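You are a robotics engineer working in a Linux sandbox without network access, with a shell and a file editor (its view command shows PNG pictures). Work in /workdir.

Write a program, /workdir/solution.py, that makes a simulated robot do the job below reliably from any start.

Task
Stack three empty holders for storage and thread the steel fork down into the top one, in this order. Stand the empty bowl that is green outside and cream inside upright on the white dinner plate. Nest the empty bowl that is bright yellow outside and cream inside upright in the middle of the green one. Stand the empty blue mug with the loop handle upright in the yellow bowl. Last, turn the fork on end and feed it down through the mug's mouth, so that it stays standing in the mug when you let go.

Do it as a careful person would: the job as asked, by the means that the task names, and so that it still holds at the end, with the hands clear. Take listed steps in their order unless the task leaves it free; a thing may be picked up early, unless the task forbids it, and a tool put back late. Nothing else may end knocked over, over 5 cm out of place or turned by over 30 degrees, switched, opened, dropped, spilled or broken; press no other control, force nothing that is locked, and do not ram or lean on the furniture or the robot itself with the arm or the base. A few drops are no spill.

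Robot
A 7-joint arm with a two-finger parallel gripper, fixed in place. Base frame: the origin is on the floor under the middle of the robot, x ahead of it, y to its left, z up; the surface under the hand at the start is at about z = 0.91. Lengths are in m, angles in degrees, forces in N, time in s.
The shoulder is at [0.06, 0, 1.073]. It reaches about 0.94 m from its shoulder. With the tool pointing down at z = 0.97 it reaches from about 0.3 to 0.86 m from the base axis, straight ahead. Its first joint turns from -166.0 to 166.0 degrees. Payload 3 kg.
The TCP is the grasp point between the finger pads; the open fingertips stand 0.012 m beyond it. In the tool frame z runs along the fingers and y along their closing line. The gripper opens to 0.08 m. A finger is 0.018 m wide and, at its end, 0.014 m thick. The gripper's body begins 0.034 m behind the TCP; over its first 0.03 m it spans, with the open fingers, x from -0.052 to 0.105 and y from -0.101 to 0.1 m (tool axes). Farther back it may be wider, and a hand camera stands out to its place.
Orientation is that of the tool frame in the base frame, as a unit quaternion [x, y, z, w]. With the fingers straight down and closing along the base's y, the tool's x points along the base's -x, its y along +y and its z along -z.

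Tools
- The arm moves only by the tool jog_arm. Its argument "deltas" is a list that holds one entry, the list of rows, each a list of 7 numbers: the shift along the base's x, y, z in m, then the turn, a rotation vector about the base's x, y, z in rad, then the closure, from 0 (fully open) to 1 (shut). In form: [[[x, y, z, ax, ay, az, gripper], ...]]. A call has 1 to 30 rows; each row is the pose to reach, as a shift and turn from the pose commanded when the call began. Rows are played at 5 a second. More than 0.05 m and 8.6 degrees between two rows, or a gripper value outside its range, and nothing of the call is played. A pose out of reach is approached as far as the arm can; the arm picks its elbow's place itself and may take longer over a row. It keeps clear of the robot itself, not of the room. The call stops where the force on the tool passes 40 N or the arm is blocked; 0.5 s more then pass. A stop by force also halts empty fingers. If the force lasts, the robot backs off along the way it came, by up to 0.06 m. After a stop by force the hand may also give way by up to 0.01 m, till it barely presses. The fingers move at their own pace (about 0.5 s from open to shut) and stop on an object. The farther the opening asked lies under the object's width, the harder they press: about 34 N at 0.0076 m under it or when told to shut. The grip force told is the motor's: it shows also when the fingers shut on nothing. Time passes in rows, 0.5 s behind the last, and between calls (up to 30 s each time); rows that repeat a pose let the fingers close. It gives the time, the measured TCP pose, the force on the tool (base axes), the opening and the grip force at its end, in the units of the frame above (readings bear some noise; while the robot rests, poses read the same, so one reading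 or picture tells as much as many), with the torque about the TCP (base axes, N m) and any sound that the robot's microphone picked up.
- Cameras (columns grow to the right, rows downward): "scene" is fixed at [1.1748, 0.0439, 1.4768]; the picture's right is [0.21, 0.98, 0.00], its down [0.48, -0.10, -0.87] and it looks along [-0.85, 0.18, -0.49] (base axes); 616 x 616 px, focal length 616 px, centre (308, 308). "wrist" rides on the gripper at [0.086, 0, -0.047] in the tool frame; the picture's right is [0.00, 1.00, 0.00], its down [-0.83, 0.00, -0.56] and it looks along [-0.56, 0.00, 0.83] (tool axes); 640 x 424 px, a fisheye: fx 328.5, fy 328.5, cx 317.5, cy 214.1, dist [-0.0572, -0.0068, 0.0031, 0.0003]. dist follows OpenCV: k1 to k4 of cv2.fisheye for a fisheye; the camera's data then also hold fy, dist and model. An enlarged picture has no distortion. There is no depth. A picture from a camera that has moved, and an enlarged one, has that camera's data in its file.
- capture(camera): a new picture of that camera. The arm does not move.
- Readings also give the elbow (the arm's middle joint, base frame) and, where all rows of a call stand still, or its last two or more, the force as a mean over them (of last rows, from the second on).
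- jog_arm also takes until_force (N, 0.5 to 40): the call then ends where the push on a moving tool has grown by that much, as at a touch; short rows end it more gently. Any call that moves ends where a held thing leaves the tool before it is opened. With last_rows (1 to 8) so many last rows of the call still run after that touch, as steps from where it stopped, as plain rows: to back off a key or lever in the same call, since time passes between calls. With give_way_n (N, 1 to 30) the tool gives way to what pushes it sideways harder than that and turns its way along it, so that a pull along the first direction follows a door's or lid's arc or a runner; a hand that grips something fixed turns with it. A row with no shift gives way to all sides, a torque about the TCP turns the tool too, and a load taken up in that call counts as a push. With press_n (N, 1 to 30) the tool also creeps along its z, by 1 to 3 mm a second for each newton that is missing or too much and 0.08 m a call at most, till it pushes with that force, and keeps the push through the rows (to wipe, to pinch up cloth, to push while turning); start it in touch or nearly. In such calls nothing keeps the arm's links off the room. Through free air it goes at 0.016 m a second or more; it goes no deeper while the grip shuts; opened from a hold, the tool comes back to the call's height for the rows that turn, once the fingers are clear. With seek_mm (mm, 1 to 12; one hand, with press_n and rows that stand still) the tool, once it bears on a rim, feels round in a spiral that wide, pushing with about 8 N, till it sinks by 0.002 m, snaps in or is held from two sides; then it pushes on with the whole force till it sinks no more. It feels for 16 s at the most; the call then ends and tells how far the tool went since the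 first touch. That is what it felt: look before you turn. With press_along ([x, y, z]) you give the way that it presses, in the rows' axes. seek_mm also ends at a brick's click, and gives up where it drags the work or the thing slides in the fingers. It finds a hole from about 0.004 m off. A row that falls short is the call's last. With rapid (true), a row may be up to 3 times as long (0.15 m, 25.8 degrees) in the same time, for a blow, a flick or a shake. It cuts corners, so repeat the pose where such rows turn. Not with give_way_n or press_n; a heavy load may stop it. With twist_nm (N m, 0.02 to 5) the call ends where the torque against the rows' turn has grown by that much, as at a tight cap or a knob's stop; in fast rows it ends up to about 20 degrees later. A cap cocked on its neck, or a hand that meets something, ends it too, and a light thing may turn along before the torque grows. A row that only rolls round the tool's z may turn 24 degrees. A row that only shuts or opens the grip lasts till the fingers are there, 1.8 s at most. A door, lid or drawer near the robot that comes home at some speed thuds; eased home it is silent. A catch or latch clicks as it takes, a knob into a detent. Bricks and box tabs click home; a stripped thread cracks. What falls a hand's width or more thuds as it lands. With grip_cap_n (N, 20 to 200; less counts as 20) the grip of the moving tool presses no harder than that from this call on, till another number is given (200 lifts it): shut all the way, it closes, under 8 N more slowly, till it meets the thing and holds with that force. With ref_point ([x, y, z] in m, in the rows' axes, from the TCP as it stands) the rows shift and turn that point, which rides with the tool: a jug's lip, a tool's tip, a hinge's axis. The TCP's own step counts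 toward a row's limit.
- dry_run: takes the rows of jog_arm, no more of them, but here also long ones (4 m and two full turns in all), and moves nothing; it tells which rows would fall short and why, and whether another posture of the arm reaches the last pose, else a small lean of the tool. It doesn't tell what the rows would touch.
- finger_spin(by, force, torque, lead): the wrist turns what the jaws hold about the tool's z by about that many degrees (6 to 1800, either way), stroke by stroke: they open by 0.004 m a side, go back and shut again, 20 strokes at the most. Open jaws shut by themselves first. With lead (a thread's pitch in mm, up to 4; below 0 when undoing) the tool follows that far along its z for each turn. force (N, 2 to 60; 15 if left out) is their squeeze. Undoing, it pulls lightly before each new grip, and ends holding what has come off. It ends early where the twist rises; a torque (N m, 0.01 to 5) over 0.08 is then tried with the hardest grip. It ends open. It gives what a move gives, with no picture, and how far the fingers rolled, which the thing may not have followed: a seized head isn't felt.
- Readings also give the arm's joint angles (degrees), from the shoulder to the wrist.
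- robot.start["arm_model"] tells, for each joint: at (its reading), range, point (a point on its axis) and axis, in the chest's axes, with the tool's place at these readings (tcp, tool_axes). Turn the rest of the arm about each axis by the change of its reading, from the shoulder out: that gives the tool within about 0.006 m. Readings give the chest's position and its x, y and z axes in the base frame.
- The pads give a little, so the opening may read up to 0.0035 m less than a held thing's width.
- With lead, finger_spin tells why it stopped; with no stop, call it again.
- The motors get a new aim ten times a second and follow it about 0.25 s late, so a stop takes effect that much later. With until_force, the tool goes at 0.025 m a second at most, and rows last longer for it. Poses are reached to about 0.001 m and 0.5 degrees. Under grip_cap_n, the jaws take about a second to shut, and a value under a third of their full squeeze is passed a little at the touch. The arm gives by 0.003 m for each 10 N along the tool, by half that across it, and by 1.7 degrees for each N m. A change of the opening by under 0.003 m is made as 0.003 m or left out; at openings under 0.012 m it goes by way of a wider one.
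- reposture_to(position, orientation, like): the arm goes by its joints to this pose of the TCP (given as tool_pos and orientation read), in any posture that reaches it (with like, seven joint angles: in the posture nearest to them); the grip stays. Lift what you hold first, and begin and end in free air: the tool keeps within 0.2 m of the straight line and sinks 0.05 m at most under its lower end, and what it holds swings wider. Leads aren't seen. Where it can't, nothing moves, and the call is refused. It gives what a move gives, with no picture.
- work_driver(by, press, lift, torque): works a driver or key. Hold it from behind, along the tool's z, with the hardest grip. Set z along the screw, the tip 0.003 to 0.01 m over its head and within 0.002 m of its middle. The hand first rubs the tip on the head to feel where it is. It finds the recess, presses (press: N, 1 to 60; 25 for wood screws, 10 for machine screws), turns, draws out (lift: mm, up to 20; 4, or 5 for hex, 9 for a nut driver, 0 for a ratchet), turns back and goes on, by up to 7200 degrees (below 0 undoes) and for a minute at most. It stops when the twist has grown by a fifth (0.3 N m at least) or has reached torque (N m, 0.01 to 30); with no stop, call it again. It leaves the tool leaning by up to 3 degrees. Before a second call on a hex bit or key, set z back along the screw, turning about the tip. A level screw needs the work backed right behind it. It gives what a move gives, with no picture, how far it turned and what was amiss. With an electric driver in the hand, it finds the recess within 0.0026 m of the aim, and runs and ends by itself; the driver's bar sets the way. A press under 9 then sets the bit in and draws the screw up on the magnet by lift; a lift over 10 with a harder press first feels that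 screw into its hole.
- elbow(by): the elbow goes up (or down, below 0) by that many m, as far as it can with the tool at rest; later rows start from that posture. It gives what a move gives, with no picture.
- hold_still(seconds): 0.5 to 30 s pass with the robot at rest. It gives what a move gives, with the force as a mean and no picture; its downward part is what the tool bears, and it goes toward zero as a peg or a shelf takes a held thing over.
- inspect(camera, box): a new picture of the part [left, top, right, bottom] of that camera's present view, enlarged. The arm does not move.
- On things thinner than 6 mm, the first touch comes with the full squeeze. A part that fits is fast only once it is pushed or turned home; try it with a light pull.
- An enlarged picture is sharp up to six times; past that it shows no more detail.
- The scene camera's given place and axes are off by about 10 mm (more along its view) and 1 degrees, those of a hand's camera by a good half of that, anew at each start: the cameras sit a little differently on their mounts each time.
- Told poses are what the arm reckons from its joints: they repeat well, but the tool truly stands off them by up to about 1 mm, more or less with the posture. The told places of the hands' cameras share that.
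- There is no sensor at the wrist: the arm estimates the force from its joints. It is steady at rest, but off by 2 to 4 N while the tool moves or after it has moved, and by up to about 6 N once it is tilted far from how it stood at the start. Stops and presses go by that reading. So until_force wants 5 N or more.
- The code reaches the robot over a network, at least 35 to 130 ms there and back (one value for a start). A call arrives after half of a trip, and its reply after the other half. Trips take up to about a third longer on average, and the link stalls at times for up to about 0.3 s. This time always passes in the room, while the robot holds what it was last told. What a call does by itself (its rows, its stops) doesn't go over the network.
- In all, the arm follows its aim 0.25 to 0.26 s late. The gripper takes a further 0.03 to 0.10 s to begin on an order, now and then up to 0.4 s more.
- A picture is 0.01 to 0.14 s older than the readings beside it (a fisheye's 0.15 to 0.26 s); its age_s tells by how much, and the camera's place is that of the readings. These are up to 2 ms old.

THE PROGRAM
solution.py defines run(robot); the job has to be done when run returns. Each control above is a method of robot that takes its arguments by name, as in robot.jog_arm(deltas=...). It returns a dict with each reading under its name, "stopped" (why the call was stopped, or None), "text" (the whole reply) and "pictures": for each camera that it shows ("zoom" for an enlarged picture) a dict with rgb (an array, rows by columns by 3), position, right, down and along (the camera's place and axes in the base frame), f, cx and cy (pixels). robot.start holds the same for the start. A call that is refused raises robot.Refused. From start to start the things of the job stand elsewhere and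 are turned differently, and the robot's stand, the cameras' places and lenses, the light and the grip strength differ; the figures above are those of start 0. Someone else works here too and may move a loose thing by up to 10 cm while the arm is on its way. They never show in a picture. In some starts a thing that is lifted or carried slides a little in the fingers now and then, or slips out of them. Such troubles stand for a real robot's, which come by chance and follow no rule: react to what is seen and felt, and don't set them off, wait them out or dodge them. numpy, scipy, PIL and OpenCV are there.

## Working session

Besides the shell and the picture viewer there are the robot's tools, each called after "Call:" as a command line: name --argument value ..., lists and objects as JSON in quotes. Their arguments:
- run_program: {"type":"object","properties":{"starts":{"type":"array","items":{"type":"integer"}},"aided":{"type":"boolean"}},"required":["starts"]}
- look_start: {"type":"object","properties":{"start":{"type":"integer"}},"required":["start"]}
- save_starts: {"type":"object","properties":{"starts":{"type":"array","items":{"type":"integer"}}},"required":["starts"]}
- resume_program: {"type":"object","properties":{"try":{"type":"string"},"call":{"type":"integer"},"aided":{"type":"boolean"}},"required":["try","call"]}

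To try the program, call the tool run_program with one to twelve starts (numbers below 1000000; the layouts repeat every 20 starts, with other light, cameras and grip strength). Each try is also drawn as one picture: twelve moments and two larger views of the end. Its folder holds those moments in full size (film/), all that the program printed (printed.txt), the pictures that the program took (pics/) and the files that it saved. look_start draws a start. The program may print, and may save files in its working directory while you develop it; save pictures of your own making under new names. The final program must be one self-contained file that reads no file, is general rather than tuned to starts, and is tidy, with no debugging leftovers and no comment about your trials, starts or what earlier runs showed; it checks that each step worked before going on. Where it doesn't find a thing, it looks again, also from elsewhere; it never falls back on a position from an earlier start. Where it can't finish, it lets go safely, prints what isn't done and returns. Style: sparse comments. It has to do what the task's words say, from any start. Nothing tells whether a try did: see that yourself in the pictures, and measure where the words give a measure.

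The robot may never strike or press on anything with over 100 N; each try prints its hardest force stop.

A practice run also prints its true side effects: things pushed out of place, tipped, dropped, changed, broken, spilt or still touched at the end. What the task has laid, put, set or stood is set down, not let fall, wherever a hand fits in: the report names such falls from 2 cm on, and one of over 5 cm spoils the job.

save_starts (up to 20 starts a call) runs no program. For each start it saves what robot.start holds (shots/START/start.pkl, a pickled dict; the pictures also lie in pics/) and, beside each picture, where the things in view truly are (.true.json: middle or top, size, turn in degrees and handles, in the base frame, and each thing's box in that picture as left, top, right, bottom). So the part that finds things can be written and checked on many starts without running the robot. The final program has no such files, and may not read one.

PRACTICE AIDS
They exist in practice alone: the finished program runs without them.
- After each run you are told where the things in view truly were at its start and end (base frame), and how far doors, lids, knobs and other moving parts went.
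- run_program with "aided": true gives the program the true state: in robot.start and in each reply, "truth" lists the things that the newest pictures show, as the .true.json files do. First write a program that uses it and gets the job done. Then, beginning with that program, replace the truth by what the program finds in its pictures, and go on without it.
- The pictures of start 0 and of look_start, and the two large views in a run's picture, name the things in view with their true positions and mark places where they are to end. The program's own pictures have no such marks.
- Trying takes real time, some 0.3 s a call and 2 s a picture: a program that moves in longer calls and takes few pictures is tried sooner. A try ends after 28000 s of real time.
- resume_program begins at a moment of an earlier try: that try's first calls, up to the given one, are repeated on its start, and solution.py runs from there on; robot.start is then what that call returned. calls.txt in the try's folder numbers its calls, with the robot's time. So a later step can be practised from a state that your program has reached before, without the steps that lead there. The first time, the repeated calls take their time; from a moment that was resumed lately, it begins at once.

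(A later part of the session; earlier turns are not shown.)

```bash
cd /workdir && cat dev/p2_rim.py dev/p3_fork.py
```

```text
Edges = namedtuple("Edges", "angles pixels normals")
RIM_ANGLES = np.arange(0, 360, 3.0)


def rim_edges(view, name, centre, normal, reach):
    """Edge pixels within reach (m) of a rim's outline, and the share of the rim that is in sight."""
    radius = SHAPES[name].seam
    points = circle(centre, normal, radius, RIM_ANGLES)
    pixels = view.pixels(points)
    along = unit(view.pixels(circle(centre, normal, radius, RIM_ANGLES + 0.5)) - pixels)
    across = along[:, ::-1] * [1, -1]
    across *= np.sign(((view.pixels(points + 0.01 * (points - centre)) - pixels) * across).sum(1))[:, None]
    span = np.maximum(reach * view.focal[0] / np.linalg.norm(points - view.position, axis=1), 2.5)
    steps = np.arange(-np.ceil(span.max()) - 3, np.ceil(span.max()) + 3.1, 0.5)
    lines = pixels[:, None] + steps[:, None] * across[:, None]
    values = view.read(view.rising(name), lines + np.arange(-2, 3)[:, None, None, None] * along[:, None]).mean(0)
    rise = np.zeros_like(values)
    rise[:, 3:-3] = (values[:, 6:] + values[:, 5:-1] - values[:, 1:-5] - values[:, :-6]) / 2
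    if name != "plate":
        rise[:, 6:] *= 1 - view.read(view.tint[name], lines)[:, :-6]
    rise[(np.abs(steps) > span[:, None]) | (view.read(view.sight, lines) < 0.99)] = 0
    seen = view.read(view.sight, pixels) > 0.99
    rows, k = np.arange(len(rise)), rise.argmax(1).clip(1, len(steps) - 2)
    before, peak, after = rise[rows, k - 1], rise[rows, k], rise[rows, k + 1]
    shift = steps[k] + 0.25 * (after - before) / np.maximum(2 * peak - before - after, 1e-6)
    good = seen & (peak > 0.012) & (before > 0) & (after > 0)
    return Edges(RIM_ANGLES[good], (pixels + shift[:, None] * across)[good], across[good]), seen.mean()


def misfit(view, name, centre, normal, edges):
    pixels = view.pixels(circle(centre, normal, SHAPES[name].seam, edges.angles))
    return ((pixels - edges.pixels) * edges.normals).sum(1)


Rim = namedtuple("Rim", "centre normal support edges")


def fit_rim(view, name, centre, normal=UP, free=False, reaches=(0.014, 0.006, 0.003, 0.0015)):
    """Fit a rim to the picture: sideways only, or with its height and tilt free too."""
    def placed(x):
        if not free:
            return centre + np.r_[x, 0], normal
        return centre + x[:3], unit(normal + np.r_[x[3:], 0] / SHAPES[name].seam)

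    x = np.zeros(5 if free else 2)
    for reach in reaches:
        edges, in_sight = rim_edges(view, name, *placed(x), reach)
        if len(edges.angles) < 15:
            return None
        x = least_squares(lambda x: np.r_[misfit(view, name, *placed(x), edges), 30 * x], x,
                          loss="cauchy", f_scale=max(0.7, 200 * reach), x_scale=0.001).x
    tolerance = max(1.2, 0.0007 * view.focal[0] / np.linalg.norm(centre - view.position))
    close = np.abs(misfit(view, name, *placed(x), edges)) < tolerance
    support = close.sum() / len(RIM_ANGLES) / max(in_sight, 0.4)
    return Rim(*placed(x), support, Edges(*(part[close] for part in edges)))


def ring_peaks(view, name, around, half, count=3):
    """Places in a level square where edges of the thing's colour form a ring of its size."""
    radius = SHAPES[name].seam
    cell = float(np.clip(1.4 * abs(view.position[2] - around[2]) / view.focal[0], 0.001, 0.0025))
    points = grid(around, half + radius + 0.01, cell, around[2])
    flat, seen = view.sample(view.rising(name), points)
    seen = cv2.erode(seen.astype(np.uint8), np.ones((7, 7)))
    flat = cv2.GaussianBlur(flat, (0, 0), 1.2)
    dx, dy = cv2.Sobel(flat, -1, 0, 1) / 8, cv2.Sobel(flat, -1, 1, 0) / 8
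    size = np.hypot(dx, dy) + 1e-9
    strength = ramp(size, 0.002, 0.012) * seen
    slack = disc(round(0.003 / cell))
    m = round(radius / cell) + 1
    inner = points[m:-m, m:-m]
    n, votes, chances = len(inner), 0, 0
    for x, y, _ in heading(np.arange(0, 360, 7.5)):
        i, j = m + round(x * radius / cell), m + round(y * radius / cell)
        part = np.s_[i:i + n, j:j + n]
        votes += cv2.dilate(strength[part] * ramp((dx[part] * x + dy[part] * y) / size[part], 0.85, 0.96), slack)
        chances += seen[part]
    score = cv2.GaussianBlur((votes / np.maximum(chances, 28) * within_reach(inner)).astype(np.float32), (0, 0), 1.5)
    peaks = []
    while len(peaks) < count and score.max() > 0.25:
        peaks.append(inner[np.unravel_index(score.argmax(), score.shape)])
        score[np.linalg.norm(inner - peaks[-1], axis=2) < 0.015] = 0
    return peaks


def looks_right(view, name, rim):
    """A pale inside, and for a vessel its own colour along the rim."""
    inside = np.vstack([circle(rim.centre, rim.normal, k * SHAPES[name].seam, RIM_ANGLES) for k in (0.85, 0.6, 0.3)])
    vivid, seen = view.sample(view.vivid, inside)
    if not seen.any() or np.percentile(vivid[seen], 70) > 0.18:
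        return False
    if name == "plate":
        return rim.support > 0.6
    lines = rim.edges.pixels[:, None] + np.array([-4.0, 0, 1, 2, 3])[:, None] * rim.edges.normals[:, None]
    hues = {other: view.read(hue, lines) for other, hue in view.hue.items()}
    gains = {other: np.percentile(h[:, 1:].max(1) - np.maximum(h[:, 0], 0), 75) for other, h in hues.items()}
    glare = view.read(view.rgb[..., 0], lines[:, 0]) > 245
    needed = {"green": 0.045, "yellow": 0.11, "mug": 0.085}[name] * (1 - 0.6 * glare.mean())
    return gains.pop(name) - max(0, *gains.values()) > needed


def find_rim(view, name, around, half):
    """The rim of a thing near the given point and about level with it, or None."""
    fits = [fit_rim(view, name, peak, free=True, reaches=(0.008, 0.004, 0.002, 0.0015))
            for peak in ring_peaks(view, name, around, half)]
    fits = [rim for rim in fits if rim and rim.support > 0.5 and len(rim.edges.angles) >= 30
            and abs(rim.centre[2] - around[2]) < 0.025 and tilt(rim.normal) < 25 and looks_right(view, name, rim)]
    if not fits:
        return None
    rim = max(fits, key=lambda rim: rim.support * len(rim.edges.angles))
    ray = rim.centre - view.position
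    distance = np.linalg.norm(ray)
    if abs(rim.centre[2] - around[2]) < 0.004 + 0.02 * distance and tilt(rim.normal) < 2 + 8 * distance:
        level = fit_rim(view, name, view.position + ray * (around[2] - view.position[2]) / ray[2], reaches=(0.005, 0.003))
        return rim._replace(centre=level.centre, normal=UP) if level else rim
    return rim


def search(view, name):
    """The rim of a thing on the counter, anywhere in a view, or None."""
    place = spot(view, name) if name in STEPS else None
    middle = np.r_[(view.position + 0.35 * view.axes[:, 2])[:2], COUNTER + height(name)]
    return (place is not None and find_rim(view, name, place, 0.03)) or find_rim(view, name, middle, 0.4)


def solid(name, rim, margin=0.002):
    """Points all over the outside of a thing."""
    return np.vstack([circle(rim.centre - depth * rim.normal, rim.normal, radius + margin, RIM_ANGLES[::3])
                      for radius, depth in SHAPES[name].profile])


def slid(hold, droop, slide):
    """A held rim after it has drooped (degrees) and slid along the fingers."""
    turn = Rotation.from_euler("x", droop, degrees=True)
    return hold._replace(centre=turn.apply(hold.centre) + slide * UP, normal=turn.apply(hold.normal))


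def fit_slide(view, name, hold, position, axes):
    """The droop and slide that best lay a held vessel's rim along the edge of its colour, and how well."""
    shape, gaps = SHAPES[name], (0.0007, 0.002, 0.005, 0.01)
    radii, depths = np.array(shape.profile).T
    spokes = heading(RIM_ANGLES[::2]) @ tipping(-hold.normal).T
    outer = np.vstack([hold.centre + np.interp(gap, depths, radii) * spokes - gap * hold.normal for gap in gaps])
    inner = np.vstack([hold.centre + (shape.seam - gap) * spokes for gap in gaps])
    outward = np.tile(spokes - np.tan(np.radians(shape.lean)) * hold.normal, (len(gaps), 1))
    options = combinations(np.arange(-30, 30.1), np.arange(-0.012, 0.036, 0.001))
    turns = (axes @ Rotation.from_euler("x", options[:, :1], degrees=True).as_matrix()).transpose(0, 2, 1)
    walls, mouths = (position + points @ turns + options[:, None, 1:] * axes[:, 2] for points in (outer, inner))
    facing = (unit(view.position - walls) * (outward @ turns)).sum(-1) > 0.15
    (wall, wall_seen), (mouth, mouth_seen) = (view.sample(view.tint[name], points) for points in (walls, mouths))
    scores = mean_seen(wall - mouth, facing & wall_seen & mouth_seen, 0.2)
    return options[scores > scores.max() - 0.02].mean(0), scores.max()


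def handle_side(views, rim):
    """The level direction in which the mug's handle points."""
    sides = heading(np.arange(0, 360, 4.0))
    loop = np.array([(0.052, 0.016), (0.063, 0.019), (0.071, 0.03), (0.073, 0.042), (0.068, 0.056)])
    points = rim.centre + (sides[:, None] * loop[:, :1] - UP * loop[:, 1:]) @ tipping(rim.normal).T
    blue, looks = 0.2, 0.5
    for view in views:
        tint, seen = view.without(solid("mug", rim)).sample(view.tint["mug"], points)
        blue, looks = blue + tint * seen, looks + seen
    scores = (blue / looks).mean(1)
    return sides[sum(np.roll(scores, k) for k in (-1, 0, 1)).argmax()]


def calibrate(sightings):
    """The hand camera's error on its mount, from rims that it saw from several sides."""
    names = sorted({name for _, name, _ in sightings})
    start = np.array([np.median([rim.centre for _, n, rim in sightings if n == name], 0) for name in names])
    start[:, 2] = [COUNTER + height(name) for name in names]

    def errors(x):
        centres = dict(zip(names, start + np.pad(x[6:].reshape(-1, 2), ((0, 0), (0, 1)))))
        for view in {view for view, _, _ in sightings}:
            view.correct(x[:6])
        parts = [misfit(view, name, centres[name], UP, rim.edges) for view, name, rim in sightings]
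        return np.concatenate(parts + [x[:3] / 0.006, x[3:6] / 0.012])

    x = np.zeros(6 + 2 * len(names))
    for scale in (3.0, 0.7):
        x = least_squares(errors, x, loss="cauchy", f_scale=scale, x_scale=0.001).x
    return x[:6]


# The fork as it lies: distance from its middle towards the tines, half width, height
FORK = np.array([(-0.0975, 0.0020, 0.0020), (-0.094, 0.0048, 0.0022), (-0.088, 0.0053, 0.0025), (-0.060, 0.0050, 0.0045),
                 (-0.040, 0.0045, 0.0060), (-0.020, 0.0035, 0.0085), (0.000, 0.0025, 0.0115), (0.012, 0.0021, 0.0130),
                 (0.020, 0.0040, 0.0120), (0.030, 0.0085, 0.0090), (0.040, 0.0113, 0.0050), (0.050, 0.0123, 0.0025),
                 (0.060, 0.0123, 0.0035), (0.075, 0.0117, 0.0085), (0.0975, 0.0107, 0.0205)])
TIP = np.array([FORK[-1, 0], 0.0, FORK[-1, 2]])
Placing = namedtuple("Placing", "origin axes score")


def fork_edge(along):
    return np.column_stack([np.interp(along, FORK[:, 0], FORK[:, k]) for k in range(3)])


FORK_SIDE = fork_edge(np.r_[-0.0975, -0.096, np.arange(-0.094, 0.01, 0.004), np.arange(0.012, 0.098, 0.002)])
OUTLINE = np.vstack([FORK_SIDE[::-1], FORK_SIDE * [1, -1, 1]])


def best_outline(view, origins, axes, costs=0, outline=OUTLINE):
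    """Of these places for the fork, the one whose outline runs best along edges of the picture."""
    pixels = view.pixels(origins[:, None] + outline @ axes.transpose(0, 2, 1))
    tx, ty = np.moveaxis(unit(np.gradient(pixels, axis=1)), -1, 0)
    gx, gy = (view.read(part, pixels) for part in view.slope)
    edge = np.maximum(np.abs(gx * ty - gy * tx) - np.abs(gx * tx + gy * ty), 0)
    scores = mean_seen(edge / (edge + 0.02), view.read(view.sight, pixels) > 0.99, 0.4)
    k = (scores - costs).argmax()
    return Placing(origins[k], axes[k], scores[k])


def fit_fork(view, fork, stages, pivot=(0, 0, 0), stiffness=0.0, outline=OUTLINE):
    """Refine a fork's place; a stage has the (range, step) of shifts along (mm) and turns about its axes."""
    for stage in stages:
        spans = (stage.get(key, (0, 1)) for key in ("x", "y", "z", "roll", "pitch", "yaw"))
        moves = combinations(*(np.arange(-half, half + step / 2, step) for half, step in spans))
        axes = fork.axes @ Rotation.from_rotvec(moves[:, 3:], degrees=True).as_matrix()
        origins = fork.origin + (pivot + moves[:, :3] / 1000) @ fork.axes.T - axes @ pivot
        fork = best_outline(view, origins, axes, stiffness * np.abs(moves).sum(1), outline)
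    return fork


def fit_lying_fork(view, fork):
    stages = [dict(x=(18, 3), y=(8, 1), yaw=(6, 1)), dict(x=(3, 0.5), y=(1, 0.3), yaw=(1, 0.25))]
    flipped = Placing(fork.origin, fork.axes * [-1, -1, 1], 0)
    return max((fit_fork(view, f, stages) for f in (fork, flipped)), key=lambda f: f.score)


def fit_standing_fork(view, mug):
    """The best fit for the handle of a fork that leans in this mug."""
    side, lean, offset = combinations(np.arange(0, 360, 2.0), np.arange(18, 42, 1.5), [-0.012, 0, 0.012]).T
    axes = Rotation.from_euler("ZY", np.column_stack([side, 90 + lean]), degrees=True).as_matrix()
    tips = mug.centre - MUG_DEPTH * mug.normal - 0.026 * heading(side) + offset[:, None] * heading(side + 90)
    handle = OUTLINE[OUTLINE[:, 0] < 0.005]
    origins = tips - axes @ [TIP[0], 0, 0.01]
    end_on = (unit(origins - view.position) * axes[..., 0]).sum(1) > 0.88
    fork = best_outline(view, origins, axes, end_on, handle)
    return fit_fork(view, fork, [dict(x=(8, 4), y=(3, 0.75), z=(12, 4), yaw=(3, 0.75))], outline=handle)


def fork_candidates(views, front, around, half, count=4):
    """Places on the counter where a grey strip of the fork's size has bare ground all round it."""
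    cell = 0.002
    points = grid(around, half + 0.14, cell, COUNTER + 0.007).astype(np.float32)
    steel = marked = weight = 0
    for view in views:
        busy, seen = view.sample(view.busy, points)
        coloured = ramp(view.sample(view.vivid, points)[0], 0.2, 0.3)
        share = seen / ((points - np.float32(view.position)) ** 2).sum(-1) ** 2
        steel += share * cv2.dilate(busy, disc(2)) * (1 - cv2.dilate(coloured, disc(2)))
        marked += share * np.maximum(busy, coloured)
        weight += share
    steel, marked = steel / (weight + 1e-6), marked / (weight + 1e-6)
    usable = (steel > 0.4) & (cv2.blur(marked, (25, 25)) < 0.55) & within_reach(points) & (front.inland(points) > 0.01)
    centres = points[70:-70:2, 70:-70:2][usable[70:-70:2, 70:-70:2]]
    if not len(centres):
        return []
    shaft, head = np.arange(-0.09, 0.03, 0.012), np.arange(0.04, 0.095, 0.012)
    flank = np.vstack([combinations(shaft[:-1], [0.014, 0.021]), combinations(head, [0.024])])
    ends = combinations([-0.125, -0.115, 0.115, 0.125], [-0.004, 0, 0.004])

    def cover(image, part, turned):
        spots = (centres[:, None, :2] + part @ turned[:2, :2].T - points[0, 0, :2]) / cell
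        return View.read(image, spots[..., ::-1]).mean(1)

    turns = Rotation.from_rotvec(np.arange(0, 360, 4)[:, None] * UP, degrees=True).as_matrix()
    scores = np.array([np.minimum(cover(steel, combinations(shaft, [0]), t),
                                  cover(steel, combinations(head, [-0.009, 0, 0.009]), t))
                       - cover(marked, flank, t) - cover(marked, flank * [1, -1], t) - cover(marked, ends, t)
                       for t in turns])
    found = []
    while len(found) < count and scores.max() > 0.2:
        i, j = np.unravel_index(scores.argmax(), scores.shape)
        found.append(Placing(np.r_[centres[j, :2], COUNTER], turns[i], scores[i, j]))
        scores[:, np.linalg.norm(centres - centres[j], axis=1) < 0.05] = 0
    return found


def find_fork(view, front, around, half):
    fits = [fit_lying_fork(view, fork) for fork in fork_candidates([view], front, around, half)]
    return max((fork for fork in fits if fork.score > 0.58), key=lambda fork: fork.score, default=None)


def likeliest_fork(views, front):
    def worth(fork):
        nearest = sorted(views, key=lambda view: np.linalg.norm(view.position - fork.origin))
        return np.mean([fit_lying_fork(view, fork).score for view in nearest[:3]]) + 0.3 * fork.score

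    return max(fork_candidates(views, front, 0.3 * front.inward, 0.72, count=10), key=worth, default=None)
```

```bash
cd /workdir && cat dev/p4_arm.py dev/dbg.py dev/show.py dev/sum.py dev/tutil.py
```

```text
SAFE = 1.09  # a hand at this height passes over the dishes
SHUT, EASED = 1.0, 0.75
SHOULDER = np.array([0.06, 0.0, 1.073])
DOWN = np.diag([-1.0, 1.0, -1.0])
HAND = np.vstack([combinations([0], [-0.032, -0.008, 0.008, 0.032], [0.012]),
                  combinations([-0.03, 0.03], np.linspace(-0.101, 0.101, 9), [-0.034, -0.07]),
                  combinations([-0.052], [-0.02, 0.02], [-0.055, -0.09]),
                  combinations([0.075, 0.095, 0.112], [-0.015, 0.015], [-0.035, -0.07]),
                  *(circle(-back * UP, UP, 0.06, np.arange(0, 360, 45.0)) for back in (0.12, 0.17))])


def axes_of(poses):
    angles = (poses[..., 3:] * [-1, 1, 1]).reshape(-1, 3)
    return (DOWN @ Rotation.from_euler("ZYX", angles, degrees=True).as_matrix()).reshape(*poses.shape[:-1], 3, 3)


def angles_of(axes, near):
    """Yaw, pitch and roll of these tool axes, with the yaw nearest to the given one."""
    yaw, pitch, roll = Rotation.from_matrix(DOWN @ axes).as_euler("ZYX", degrees=True) * [-1, 1, 1]
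    return np.array([near + wrap(yaw - near), pitch, roll])


def pose_with(point, place, angles):
    """The pose with these angles that brings a point of the tool frame to a place."""
    pose = np.r_[place, angles]
    return shifted(pose, -axes_of(pose) @ point)


def shifted(poses, shift):
    return np.concatenate([poses[..., :3] + shift, poses[..., 3:]], -1)


def drawn_back(poses, distance):
    return shifted(poses, -distance * axes_of(poses)[..., 2])


def at_height(poses, z):
    return shifted(poses, (z - poses[..., 2:3]) * UP)


def raised(poses, z=SAFE):
    """The poses lifted to at least this height, and drawn in as far as the arm's length needs."""
    poses, along = at_height(poses, np.maximum(poses[..., 2:3], z)), axes_of(poses)[..., 2]
    for _ in range(4):
        wrist = poses[..., :3] - 0.207 * along - SHOULDER
        span = np.hypot(np.linalg.norm(np.cross(wrist, along), axis=-1) - 0.088, (wrist * along).sum(-1))
        poses = shifted(poses, -np.maximum(span - 0.695, 0)[..., None] * heading(bearing(poses)))
    return poses


def carried(poses, points=HAND):
    return poses[..., None, :3] + points @ np.swapaxes(axes_of(poses), -1, -2)


def between(a, b, share, point):
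    """A pose part of the way from a to b, with this point of the tool on an arc round the robot."""
    def blend(p, q):
        return p + (q - p) * share

    a, b = (shifted(pose, axes_of(pose) @ point) for pose in (a, b))
    poses = a + (b - a) * np.asarray(share)[..., None]
    radius = blend(np.hypot(a[..., 0], a[..., 1]), np.hypot(b[..., 0], b[..., 1]))
    poses[..., :2] = radius[..., None] * heading(blend(bearing(a), bearing(b)))[..., :2]
    return shifted(poses, -axes_of(poses) @ point)


class Arm:
    def __init__(self, robot):
        self.robot, self.closure, self.load = robot, 0.0, np.zeros(3)
        model, chest = robot.start["arm_model"], np.array(robot.start["chest position"])
        self.zero, self.limits = np.radians(model["at"]), np.array(model["range"], float)
        self.limits[0] = -135, 135  # the robot's column stands behind
        self.limits[3, 0] = 30  # the elbow is straight well before its stop
        self.pivots, self.shafts = np.array(model["point"]) + chest, unit(np.array(model["axis"], float))
        self.tool = np.array(model["tcp"]) + chest, np.array(model["tool_axes"]).T
        self.note(robot.start)

    def note(self, reply):
        self.position = np.array(reply["tool_pos"], float)
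        self.axes = Rotation.from_quat(reply["orientation"]).as_matrix()
        self.joints = np.radians(reply["joint angles"])
        self.pose = np.r_[self.position, angles_of(self.axes, np.degrees(self.joints @ [1, 0, 1, 0, 0, 0, -1]))]
        self.width, self.stopped = reply["gripper_width"], reply.get("stopped")

    def play(self, poses, **options):
        turns = Rotation.from_matrix(axes_of(poses) @ self.axes.T).as_rotvec()
        rows = np.column_stack([poses[:, :3] - self.position, turns, np.full(len(poses), self.closure)])
        self.note(self.robot.jog_arm(deltas=[rows.tolist()], **options))

    def leg(self, start, goal, step, eased=True):
        fine = between(start, goal, np.linspace(0, 1, 21), self.load)
        length = np.linalg.norm(np.diff(fine[:, :3], axis=0), axis=1).max() * 20
        count = int(max(length / step, np.abs(goal - start)[3:].sum() / 5.4)) + 1
        share = np.arange(1, count + 1) / count
        return between(start, goal, share * share * (3 - 2 * share) if eased else share, self.load)

    def trace(self, *legs, touch=None):
        """Go along these poses; tell whether the last was reached."""
        path = np.vstack([*legs, legs[-1][-1]])
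        for part in np.array_split(path, -(-len(path) // 30)):
            self.play(part, **({"until_force": touch} if touch else {}))
            if self.stopped or np.linalg.norm(self.position - part[-1, :3]) > 0.006:
                return False
            if np.abs(self.pose - part[-1])[3:].max() > 2.5:
                return False
        return True

    def move(self, *goals, step=0.03, touch=None):
        legs = (self.leg(start, goal, step, not touch) for start, goal in zip((self.pose, *goals), goals))
        return self.trace(*legs, touch=touch)

    def check_load(self):
        if self.closure == SHUT and not self.loaded:
            raise Trouble("the load slipped out of the fingers")

    def insist(self, reached):
        self.check_load()
        if not reached:
            raise Blocked(self.stopped or "the arm fell short")

    def go(self, *goals, **options):
        self.insist(self.move(*goals, **options))

    def grip(self, closure):
        self.closure = closure
        self.play(np.array([self.pose] * 4))

    @property
    def loaded(self):
        return self.closure == SHUT and self.width > 0.0015

    def to_base(self, points):
        return self.position + points @ self.axes.T

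    def to_tool(self, points):
        return (points - self.position) @ self.axes

    def fingers(self):
        tip = combinations([-0.012, 0.012], self.width / 2 + np.array([-0.001, 0.018]), [0.013])
        root = combinations([-0.014, 0.014], self.width / 2 + np.array([0.0, 0.032]), [-0.036])
        return [self.to_base(np.vstack([tip, root]) * [1, side, 1]) for side in (-1, 1)]

    def forward(self, joints):
        """Tool positions, tool axes and Jacobians for rows of joint angles."""
        axes, origin = np.tile(np.eye(3), (len(joints), 1, 1)), np.zeros((len(joints), 3))
        shafts, pivots = [], []
        for shaft, pivot, angle in zip(self.shafts, self.pivots, (joints - self.zero).T):
            shafts.append(axes @ shaft)
            pivots.append(axes @ pivot + origin)
            axes = axes @ Rotation.from_rotvec(np.outer(angle, shaft)).as_matrix()
            origin = pivots[-1] - axes @ pivot
        position, shafts = axes @ self.tool[0] + origin, np.stack(shafts, 1)
        swings = np.cross(shafts, position[:, None] - np.stack(pivots, 1))
        return position, axes @ self.tool[1], np.concatenate([swings, shafts], 2).transpose(0, 2, 1)

    def strain(self, *legs):
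        """For rows of routes, a cost for nearing the joints' limits; 1 or more is out of range."""
        joints, start, worst = np.tile(self.joints, (len(legs[0]), 1)), self.pose, 0
        for goals in legs:
            for share in (*np.linspace(0, 1, 15)[1:], 1.0, 1.0):
                poses = between(start, goals, share, self.load)
                position, axes, jacobian = self.forward(joints)
                turns = Rotation.from_matrix(axes_of(poses) @ axes.transpose(0, 2, 1)).as_rotvec()
                error = np.column_stack([poses[:, :3] - position, turns])
                square = jacobian @ jacobian.transpose(0, 2, 1) + 1e-4 * np.eye(6)
                joints = joints + np.einsum("nij,ni->nj", jacobian, np.linalg.solve(square, error[..., None])[..., 0])
                margins = np.minimum(np.degrees(joints) - self.limits[:, 0], self.limits[:, 1] - np.degrees(joints))
                worst = np.maximum(worst, (np.maximum(1 - margins / 25, 0) ** 2).sum(1))
            worst = np.maximum(worst, 200 * np.linalg.norm(error[:, :3], axis=1))
            start = goals
        return worst




# ---------------------------------------------------------------- development only
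import pickle as _pk, time as _tm, traceback as _tb
_LOG = []; _T = {}; _J = []
def _truth(reply):
    T = reply.get('truth')
    if not T: return
    for t in T:
        if 'centre' not in t: continue
        n = {'dinner plate': 'plate'}.get(t['name'], t['name'])
        if n == 'cereal bowl':
            if 'green' not in _T: n = 'green'
            elif 'yellow' not in _T: n = 'yellow'
            else:
                both = [u for u in T if u['name'] == 'cereal bowl']
                if len(both) == 2: n = 'green' if t is both[0] else 'yellow'
                else: n = min(('green', 'yellow'), key=lambda k: np.linalg.norm(np.array(_T[k]['centre']) - t['centre']))
        _T[n] = t
def _rim(n):
    t = _T[n]; c = np.array(t['centre'], float)
    if n == 'mug': c -= 0.0187 * heading(t['yaw'])
    if n != 'fork': c[2] += height(n) / 2
    return c
class _Robot:
    def __init__(s, r):
        s.r = r; s.start = r.start; s.Refused = r.Refused; s.t = 0; s.n = 0; _truth(r.start)
    def __getattr__(s, name):
        def call(**kw):
            o = getattr(s.r, name)(**kw); s.t = o.get('t', s.t); s.n += 1; s.why = o.get('out of reach, approached as far as the arm can')
            if name == 'capture' and kw['camera'] == 'wrist':
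                old = {k: np.array(v['centre']) for k, v in _T.items()}; _truth(o); j = _J[0]
                for k in old:
                    d = np.array(_T[k]['centre']) - old[k]
                    if np.linalg.norm(d) > 0.004 and k != j.held: print(f'      ~ {k} moved {np.round(d, 3)} tilt {_T[k]["tilt"]}')
                pic = dict(list(o['pictures'].values())[0])
                _LOG.append(dict(n=s.n, pic=pic, truth=dict(_T), pose=j.arm.pose, w=j.arm.width, held=j.held, hold=None if j.hold is None else tuple(j.hold[:2]), taken=j.taken and (j.taken.hold[:2], j.taken.slide), mount=j.mount,
                                 rims={k: (v.centre, v.normal) for k, v in j.rims.items()}, handle=j.handle, by=[f.name for f in _tb.extract_stack()[-6:-1]]))
            if o.get('stopped') and not ('as much as was asked' in o['stopped'] and kw['deltas'][0][0][2] > -0.0031 and kw['deltas'][0][-1][2] < -0.009): print(f'      ! call {s.n} stop {o["stopped"][:90]} at {o["tool_pos"]} F {o["contact_force"]} w {o["gripper_width"]}')
            return o
        return call
def _state(j, names):
    out = ''
    for n in names:
        if n == 'fork':
            f = j.fork
            if j.held == 'fork': f = Placing(j.arm.to_base(j.hold.origin), j.arm.axes @ j.hold.axes, j.hold.score)
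            if f is None: out += ' fork None'; continue
            out += f' fork sc {f.score:.2f}'
            if j.held == 'fork': out += f' hold {np.round(j.hold.origin * 1000)} ang {np.degrees(np.arctan2(j.hold.axes[2, 0], j.hold.axes[0, 0])):.1f}'
            if n in _T:
                p = f.origin + OUTLINE @ f.axes.T
                out += f' e {np.round(((p.min(0) + p.max(0)) / 2 - _T[n]["centre"]) * 1000)} yaw {wrap(bearing(f.axes[:, 0]) - _T[n]["yaw"]):.0f} tilt {tilt(f.axes[:, 2]):.0f}/{_T[n]["tilt"]}'
        elif n in j.rims:
            r = j.rims[n]; out += f' {n} sup {r.support:.2f} tilt {tilt(r.normal):.0f}'
            if n in _T:
                out += f'/{_T[n]["tilt"]} e {np.round((r.centre - _rim(n)) * 1000)}'
                if n == 'mug': out += f' h {wrap(bearing(j.handle) - _T[n]["yaw"]):.0f}'
        else: out += f' {n} None'
        out += ' |'
    return out
def _trace(name, names):
    f = getattr(Job, name)
    def g(j, *a, **k):
        try: o = f(j, *a, **k)
        except Exception as e:
            print(f'{j.robot.n:3d} {j.robot.t:6.1f} {name} raised {e!r}'); raise
        shown = (o[0].tolist(), round(float(o[1]), 2)) if isinstance(o, tuple) else '' if o is None or isinstance(o, View) else np.round(o, 3) if isinstance(o, np.ndarray) else o
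        print(f'{j.robot.n:3d} {j.robot.t:6.1f} {name} {shown} w {j.arm.width} yaw {j.arm.pose[3] - bearing(j.arm.pose):.0f}', _state(j, names(j, *a))); return o
    setattr(Job, name, g)
_trace('survey', lambda j: ['plate', 'green', 'yellow', 'mug', 'fork'])
for _n in ('check', 'pick'): _trace(_n, lambda j, n, *a: [n])
_trace('aim', lambda j, o, *a: [j.held, o])
_trace('check_hold', lambda j, *a: [j.held])
for _n in ('seek_fork', 'pick_fork', 'check_fork'): _trace(_n, lambda j, *a: ['fork'])
for _n in ('plan_fork', 'put_back', 'stand_fork', 'glance'): _trace(_n, lambda j, *a: [])
_trace('fork_stands', lambda j, *a: ['mug', 'yellow'])
_mv = Arm.trace
def _move(a, *g, **k):
    if _tb.extract_stack()[-2].name == 'carry': print('      route', np.round((g[1][::2, 2] - a.pose[2]) * 100).astype(int))
    ok = _mv(a, *g, **k)
    if not ok and not a.stopped: print(f'      ? call {a.robot.n} short at {np.round(a.pose, 3)} goal {np.round(g[-1][-1], 3)} joints {np.degrees(a.joints).round()} {a.robot.why}')
    return ok
Arm.trace = _move
_ez = Job.easiest
def _easiest(j, p, x, h=None):
    k, c = _ez(j, p, x, h)
    if c > 0.6: print(f'      cost {c:.2f} extra {(x + 0 * p[:, 0])[k]:.2f}')
    return k, c
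Job.easiest = _easiest
_fs = fit_standing_fork
def fit_standing_fork(v, m):
    f = _fs(v, m); print(f'      standing score {f.score:.2f}'); return f
_init = Job.__init__
def _i(j, r): _J.append(j); _init(j, r)
Job.__init__ = _i
_run = run
def run(robot):
    import io, contextlib
    buf = io.StringIO()
    try:
        with contextlib.redirect_stdout(buf): _run(_Robot(robot))
    except Exception as e:
        buf.write(_tb.format_exc().replace('\n', '\n  ')); print('CRASH', repr(e)[:150], [f'{f.name}:{f.lineno}' for f in _tb.extract_tb(e.__traceback__)[-3:]])
    finally:
        open('trace.txt', 'w').write(buf.getvalue())
        print('; '.join(l[:60] for l in buf.getvalue().splitlines() if l[:1].isalpha()))
        _pk.dump(_LOG, open('log.pkl', 'wb')); print('cpu', round(_tm.process_time()))
import sys, pickle, numpy as np, cv2
L = {x['n']: x for x in pickle.load(open(f'/workdir/runs/{sys.argv[1]}/log.pkl', 'rb'))}
if len(sys.argv) == 2: print({n: x['by'][-2] for n, x in L.items()}); sys.exit()
ims = [cv2.resize(np.ascontiguousarray(L[int(n)]['pic']['rgb']), (480, 318), interpolation=cv2.INTER_AREA) for n in sys.argv[2:]]
for im, n in zip(ims, sys.argv[2:]): cv2.putText(im, n, (4, 16), 0, 0.6, (255, 255, 0), 2)
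k = min(3, len(ims)); ims += [ims[0] * 0] * (-len(ims) % k)
cv2.imwrite('/tmp/a.png', np.vstack([np.hstack(ims[i:i + k]) for i in range(0, len(ims), k)])[..., ::-1])
import sys, glob, re
for f in sorted(glob.glob(f'/workdir/runs/{sys.argv[1]}_*/trace.txt'), key=lambda f: int(f.split('start')[1].split('/')[0])):
    L = open(f).read().splitlines(); print('==', f.split('/')[3])
    for i, l in enumerate(L):
        if 'held thing left' in l:
            prev = [x for x in L[:i] if re.match(r' *\d+ +[\d.]+ \w', x)][-1]
            nxt = [x.strip() for x in L[i:i + 8] if '~' in x]
            print('  SLIP after', ' '.join(prev.split()[:3] + prev.split('yaw')[1].split()[1:2]), 'row', re.search(r'row (\d+)', l)[1], re.findall(r'at (\[.*?\])', l), nxt)
        elif re.match(r' +[!?]', l) or ('raised' in l and 'slipped' not in l) or l.startswith('Not') or re.search(r'aim.*/(\d\d|[5-9]) e', l): print('  ', ' '.join(l.split())[:170])
import json, pickle, numpy as np
def load(*parts):
    g = {}
    src = ''.join(open(f'/workdir/dev/{p}.py').read() for p in parts)
    exec(compile(src, 'parts', 'exec'), g); return g
def truth0(s):
    T = json.load(open(f'/workdir/shots/{s % 20}/pics/000_scene.true.json'))['things']
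    o = {}
    for n, t in zip(['green', 'plate', 'yellow', 'mug', 'fork'], T):
        c = np.array(t['centre']); c[2] = t['foot_top_z'][1]
        if n == 'mug':
            a = np.radians(t['yaw']); c[:2] -= 0.0187 * np.array([np.cos(a), np.sin(a)])
        o[n] = c; o[n + '_yaw'] = t['yaw']
    return o
ALL = ('p0_head', 'p1_view', 'p2_rim', 'p3_fork', 'p4_arm', 'p5_job')
class FakeRobot:
    def __init__(s, k): s.start = pickle.load(open(f'/workdir/shots/{k % 20}/start.pkl', 'rb'))
def set_arm(G, arm, x):
    arm.pose = x['pose']; arm.position = x['pose'][:3]; arm.axes = G['axes_of'](x['pose']); arm.width = x['w']
def view_of(G, arm, x, mount=None):
    set_arm(G, arm, x); return G['View'](x['pic'], x['mount'] if mount is None else mount, arm.fingers())
def start_of(f): return int(f.split('start')[1].split('/')[0])
```

```bash
cd /workdir && cut -c1-230 runs/025_start37/trace.txt | head -150; ls runs/025_start37
```

```text
 13   28.6 survey  w 0.0801 yaw 166  plate sup 1.00 tilt 0/0 e [-0.  1.  1.] | green sup 0.98 tilt 0/0 e [0. 1. 0.] | yellow sup 1.00 tilt 0/0 e [-0.  2.  0.] | mug sup 1.00 tilt 0/0 e [-2. -1.  1.] h -4 | fork sc 0.64 e [ 7. 11. 
 15   48.8 check False w 0.0801 yaw 180  green sup 1.00 tilt 0/0 e [-0.  1.  0.] |
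 22   61.4 pick  w 0.0046 yaw 170  green sup 0.68 tilt 0/1 e [ 1.  1. -1.] |
      route [4 4 4 4 6 6 6 6 6]
      ! call 23 stop stopped in row 11: the held thing left the tool; the commanded pose is now the measured on at [0.4908, 0.4832, 1.0118] F [-1.1, -1.3, 1.6] w 0.0
Trying again: the load slipped out of the fingers
 26   68.4 put_back  w 0.02 yaw 167 
      ~ green moved [ 0.046 -0.045 -0.001] tilt 0
 28   70.8 check False w 0.02 yaw 165  green sup 0.99 tilt 0/0 e [-1.  1.  0.] |
 35   82.5 pick  w 0.004 yaw 160  green sup 0.63 tilt 0/1 e [-2. -1.  0.] |
      route [4 4 6 6 6 6 6]
      ~ plate moved [ 0.038 -0.146  0.   ] tilt 0
      ~ yellow moved [ 0.036 -0.078  0.   ] tilt 0
 37   87.2 check_hold  w 0.0046 yaw 174  green sup 0.00 tilt 19/17 e [  0. -12.  -5.] |
 39   88.8 check_hold  w 0.0048 yaw 174  green sup 0.00 tilt 20/17 e [  0. -12.  -6.] |
 39   88.8 aim  w 0.0048 yaw 174  green sup 0.00 tilt 20/17 e [  0. -12.  -6.] | plate sup 0.85 tilt 2/0 e [-12.  18.  14.] |
      route [2 1 0 0]
 41   92.1 check_hold  w 0.0048 yaw 188  green sup 0.00 tilt 0/3 e [-5. -4. -3.] |
 41   92.1 aim  w 0.0048 yaw 188  green sup 0.00 tilt 0/3 e [-5. -4. -3.] | plate sup 0.71 tilt 3/0 e [-0.  1.  7.] |
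      route [0 0 2]
      ! call 42 stop stopped in row 7: the held thing left the tool; the commanded pose is now the measured one at [0.5565, 0.2796, 1.0824] F [-1.4, -0.8, -0.2] w 0.0
Trying again: the load slipped out of the fingers
 45   98.3 put_back  w 0.02 yaw 185 
      ~ green moved [-0.013  0.018 -0.082] tilt 0
 47  101.7 check False w 0.02 yaw 180  green sup 0.99 tilt 0/0 e [-1.  2.  0.] |
 54  113.5 pick  w 0.004 yaw 174  green sup 0.94 tilt 0/1 e [-2.  0. -1.] |
      route [5 5]
 56  116.3 check_hold  w 0.004 yaw 174  green sup 0.00 tilt 2/1 e [-3.  1. -1.] |
 56  116.3 aim  w 0.004 yaw 174  green sup 0.00 tilt 2/1 e [-3.  1. -1.] | plate sup 0.75 tilt 0/0 e [-2.  1.  1.] |
 59  121.4 check_hold  w 0.004 yaw 174  green sup 0.00 tilt 2/3 e [-3.  1. -1.] |
 64  128.2 check True w 0.02 yaw 180  green sup 1.00 tilt 0/0 e [-1.  0.  0.] |
 66  131.3 check False w 0.02 yaw 180  yellow sup 1.00 tilt 0/0 e [-1.  1.  0.] |
 73  145.7 pick  w 0.0033 yaw 106  yellow sup 0.97 tilt 0/1 e [-1.  3. -1.] |
      route [ 5  8 11 11 11 11]
 75  150.0 check_hold  w 0.0033 yaw 90  yellow sup 0.00 tilt 1/2 e [-2.  2. -1.] |
 75  150.0 aim  w 0.0033 yaw 90  yellow sup 0.00 tilt 1/2 e [-2.  2. -1.] | green sup 1.00 tilt 0/0 e [-2.  2.  0.] |
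 78  156.2 check_hold  w 0.0033 yaw 90  yellow sup 0.00 tilt 1/1 e [-1.  3. -3.] |
 83  162.7 check True w 0.0202 yaw 89  yellow sup 0.99 tilt 0/0 e [-0.  2.  0.] |
 85  167.4 check False w 0.0202 yaw 45  mug sup 1.00 tilt 0/0 e [-1.  2.  1.] h -4 |
 92  177.9 pick  w 0.0059 yaw 47  mug sup 1.00 tilt 0/1 e [-1. -1. -0.] h 3 |
      route [ 5  5  5  5  5  5  8 11 14 14 14 14 14]
 94  184.8 check_hold  w 0.0059 yaw 90  mug sup 0.00 tilt 0/2 e [-2.  0.  2.] h 3 |
 94  184.8 aim  w 0.0059 yaw 90  mug sup 0.00 tilt 0/2 e [-2.  0.  2.] h 3 | yellow sup 1.00 tilt 0/0 e [-1.  2.  0.] |
 97  191.5 check_hold  w 0.0059 yaw 91  mug sup 0.00 tilt 0/1 e [-2.  0.  2.] h 4 |
103  197.8 glance [0.6   0.22  1.048] w 0.0198 yaw 90 
103  197.8 check True w 0.0198 yaw 90  mug sup 1.00 tilt 0/1 e [-2.  3. -2.] h -3 |
103  197.8 fork_stands False w 0.0198 yaw 90  mug sup 1.00 tilt 0/1 e [-2.  3. -2.] h -3 | yellow sup 0.84 tilt 0/0 e [0. 2. 0.] |
105  204.0 seek_fork  w 0.0198 yaw 29  fork sc 0.64 e [ 3.  5. -0.] yaw 0 tilt 0/0 |
105  204.0 plan_fork ([1.0, 25.0, 0.0, -0.064], 0.15) w 0.0198 yaw 29 
112  223.6 pick_fork  w 0.0097 yaw 159  fork sc 0.72 hold [51.  0. 42.] ang 25.2 e [ 3.  3. -0.] yaw 0 tilt 0/0 |
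113  223.6 check_fork  w 0.0097 yaw 159  fork sc 0.68 hold [49.  0. 42.] ang 25.2 e [ 2.  1. -1.] yaw 0 tilt 0/0 |
115  227.0 check_fork  w 0.0097 yaw 161  fork sc 0.78 hold [48.  0. 41.] ang 24.7 e [ 1. -0. -0.] yaw -0 tilt 1/0 |
117  233.7 check_fork  w 0.0097 yaw 148  fork sc 0.69 hold [48.  0. 41.] ang 24.7 e [-2. -3.  3.] yaw -0 tilt 70/71 |
118  233.7 glance [0.6   0.22  1.048] w 0.0097 yaw 148 
124  247.2 stand_fork  w 0.0196 yaw 150 
      ~ fork moved [ 0.011 -0.003 -0.126] tilt 60
      standing score 0.65
126  250.8 fork_stands True w 0.0196 yaw 148  mug sup 0.97 tilt 6/1 e [-3.  1.  4.] h 5 | yellow sup 0.84 tilt 0/0 e [0. 2. 0.] |
calls.txt
film
film.png
log.pkl
pics
printed.txt
solution.py
trace.txt
```

```bash
cd /workdir && python dev/show.py 025_start37; python dev/show.py 025_start37 28 34 35 37 39 41; sed -n 33,42p runs/025_start37/calls.txt | cut -c1-250; ls runs/025_start37/film
```

```text
{2: 'peer', 4: 'peer', 6: 'peer', 9: 'peer', 11: 'peer', 13: 'peer', 15: 'peer', 17: 'pick', 19: 'pick', 22: 'pick', 28: 'peer', 30: 'pick', 32: 'pick', 35: 'pick', 37: 'check_hold', 39: 'check_hold', 41: 'check_hold', 47: 'peer', 49: 'pick', 51: 'pick', 54: 'pick', 56: 'check_hold', 59: 'check_hold', 64: 'peer', 66: 'peer', 68: 'pick', 70: 'pick', 73: 'pick', 75: 'check_hold', 78: 'check_hold', 83: 'peer', 85: 'peer', 87: 'pick', 89: 'pick', 92: 'pick', 94: 'check_hold', 97: 'check_hold', 102: 'peer', 105: 'peer', 108: 'pick_fork', 113: 'check_fork', 115: 'check_fork', 117: 'check_fork', 126: 'peer'}
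33 81.0 s jog_arm
34 82.5 s jog_arm
35 82.6 s capture
36 87.2 s jog_arm
37 87.2 s capture
38 88.8 s jog_arm
39 88.9 s capture
40 92.1 s jog_arm
41 92.2 s capture
42 94.2 s jog_arm
00_0s.png
01_17s.png
02_57s.png
03_71s.png
04_92s.png
05_105s.png
06_126s.png
07_146s.png
08_176s.png
09_198s.png
10_234s.png
11_251s.pngTraceback (most recent call last):
  File "/workdir/dev/show.py", line 4, in <module>
    ims = [cv2.resize(np.ascontiguousarray(L[int(n)]['pic']['rgb']), (480, 318), interpolation=cv2.INTER_AREA) for n in sys.argv[2:]]
                                           ~^^^^^^^^
KeyError: 34
```

View /tmp/a.png

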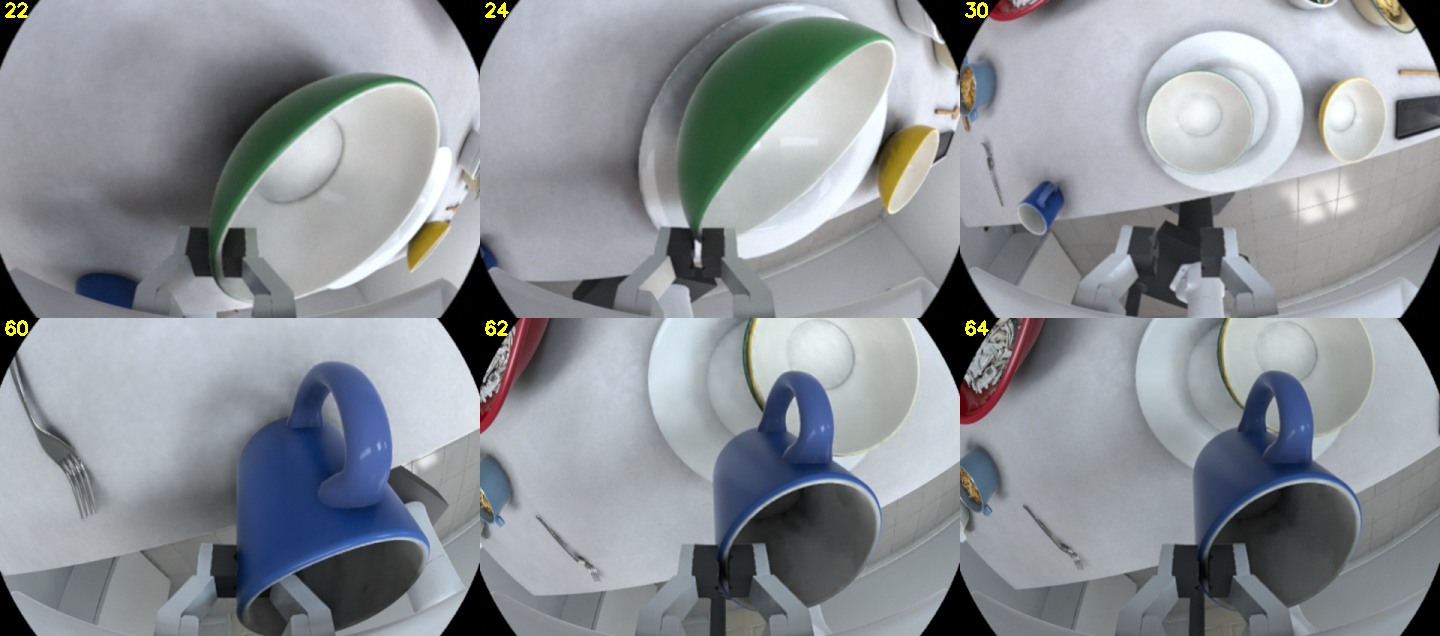

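```bash
cd /workdir && python dev/show.py 025_start37 28 32 35 37 39 41
```

```text
(no output)
```

View /tmp/a.png

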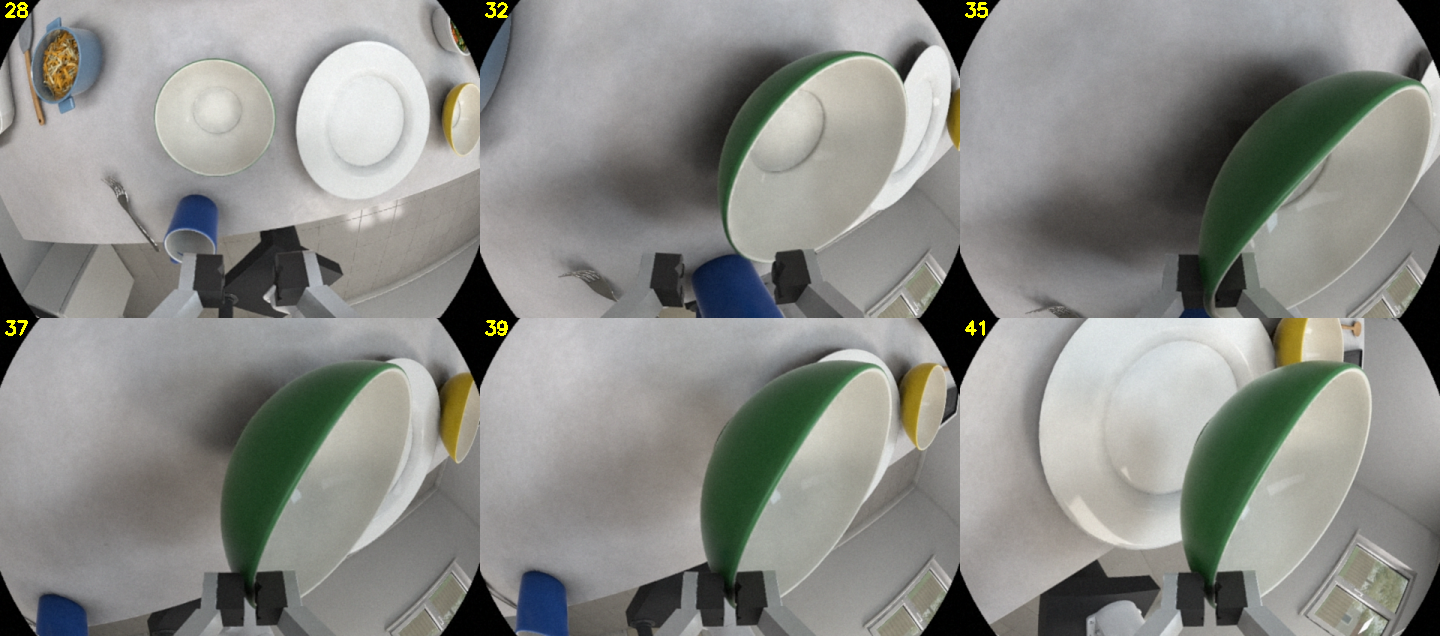

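```bash
cd /workdir && cat dev/t24.py; grep -h "check_hold" runs/02[2-5]_*/trace.txt | awk '{for(i=1;i<=NF;i++) if($i=="tilt"){split($(i+1),a,"/"); if (a[2]>=5) print $0}}' | cut -c1-120
```

```text
import sys, glob; sys.path.insert(0, 'dev')
from tutil import *
G = load(*ALL); globals().update(G)
for f in sorted(glob.glob('runs/02[1234]_*/log.pkl')):
    L = pickle.load(open(f, 'rb')); base = None
    for x in L:
        if x['held'] not in STEPS: base = None; continue
        t = x['truth'][x['held']]; c = (np.array(t['centre']) - x['pose'][:3]) @ axes_of(x['pose'])
        if x['by'][-2] == 'pick': base = c, x['w']; continue
        if base and x['w'] > 0.001:
            d = (c - base[0]) * 1000
            if np.abs(d).max() > 4.5: print(f[5:-8], x['n'], x['held'], d.round(), 'tilt', t['tilt'], 'w', base[1], x['w'])
            base = None
 24   70.6 check_hold  w 0.004 yaw 189  green sup 0.00 tilt 16/25 e [-17. -28.   6.] |
 42   98.9 check_hold  w 0.0033 yaw 174  green sup 0.00 tilt 4/6 e [ 0.  4. -1.] |
 62  145.7 check_hold  w 0.0042 yaw 161  mug sup 0.00 tilt 4/12 e [11. -1. -2.] h 5 |
 64  147.5 check_hold  w 0.0042 yaw 161  mug sup 0.00 tilt 4/11 e [11. -1. -2.] h 5 |
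 66  149.8 check_hold  w 0.0042 yaw 162  mug sup 0.00 tilt 5/11 e [10. -1. -3.] h 5 |
 27   76.5 check_hold  w 0.0033 yaw 156  green sup 0.00 tilt 1/5 e [-1. -3. -1.] |
 37   87.2 check_hold  w 0.0046 yaw 174  green sup 0.00 tilt 19/17 e [  0. -12.  -5.] |
 39   88.8 check_hold  w 0.0048 yaw 174  green sup 0.00 tilt 20/17 e [  0. -12.  -6.] |
```

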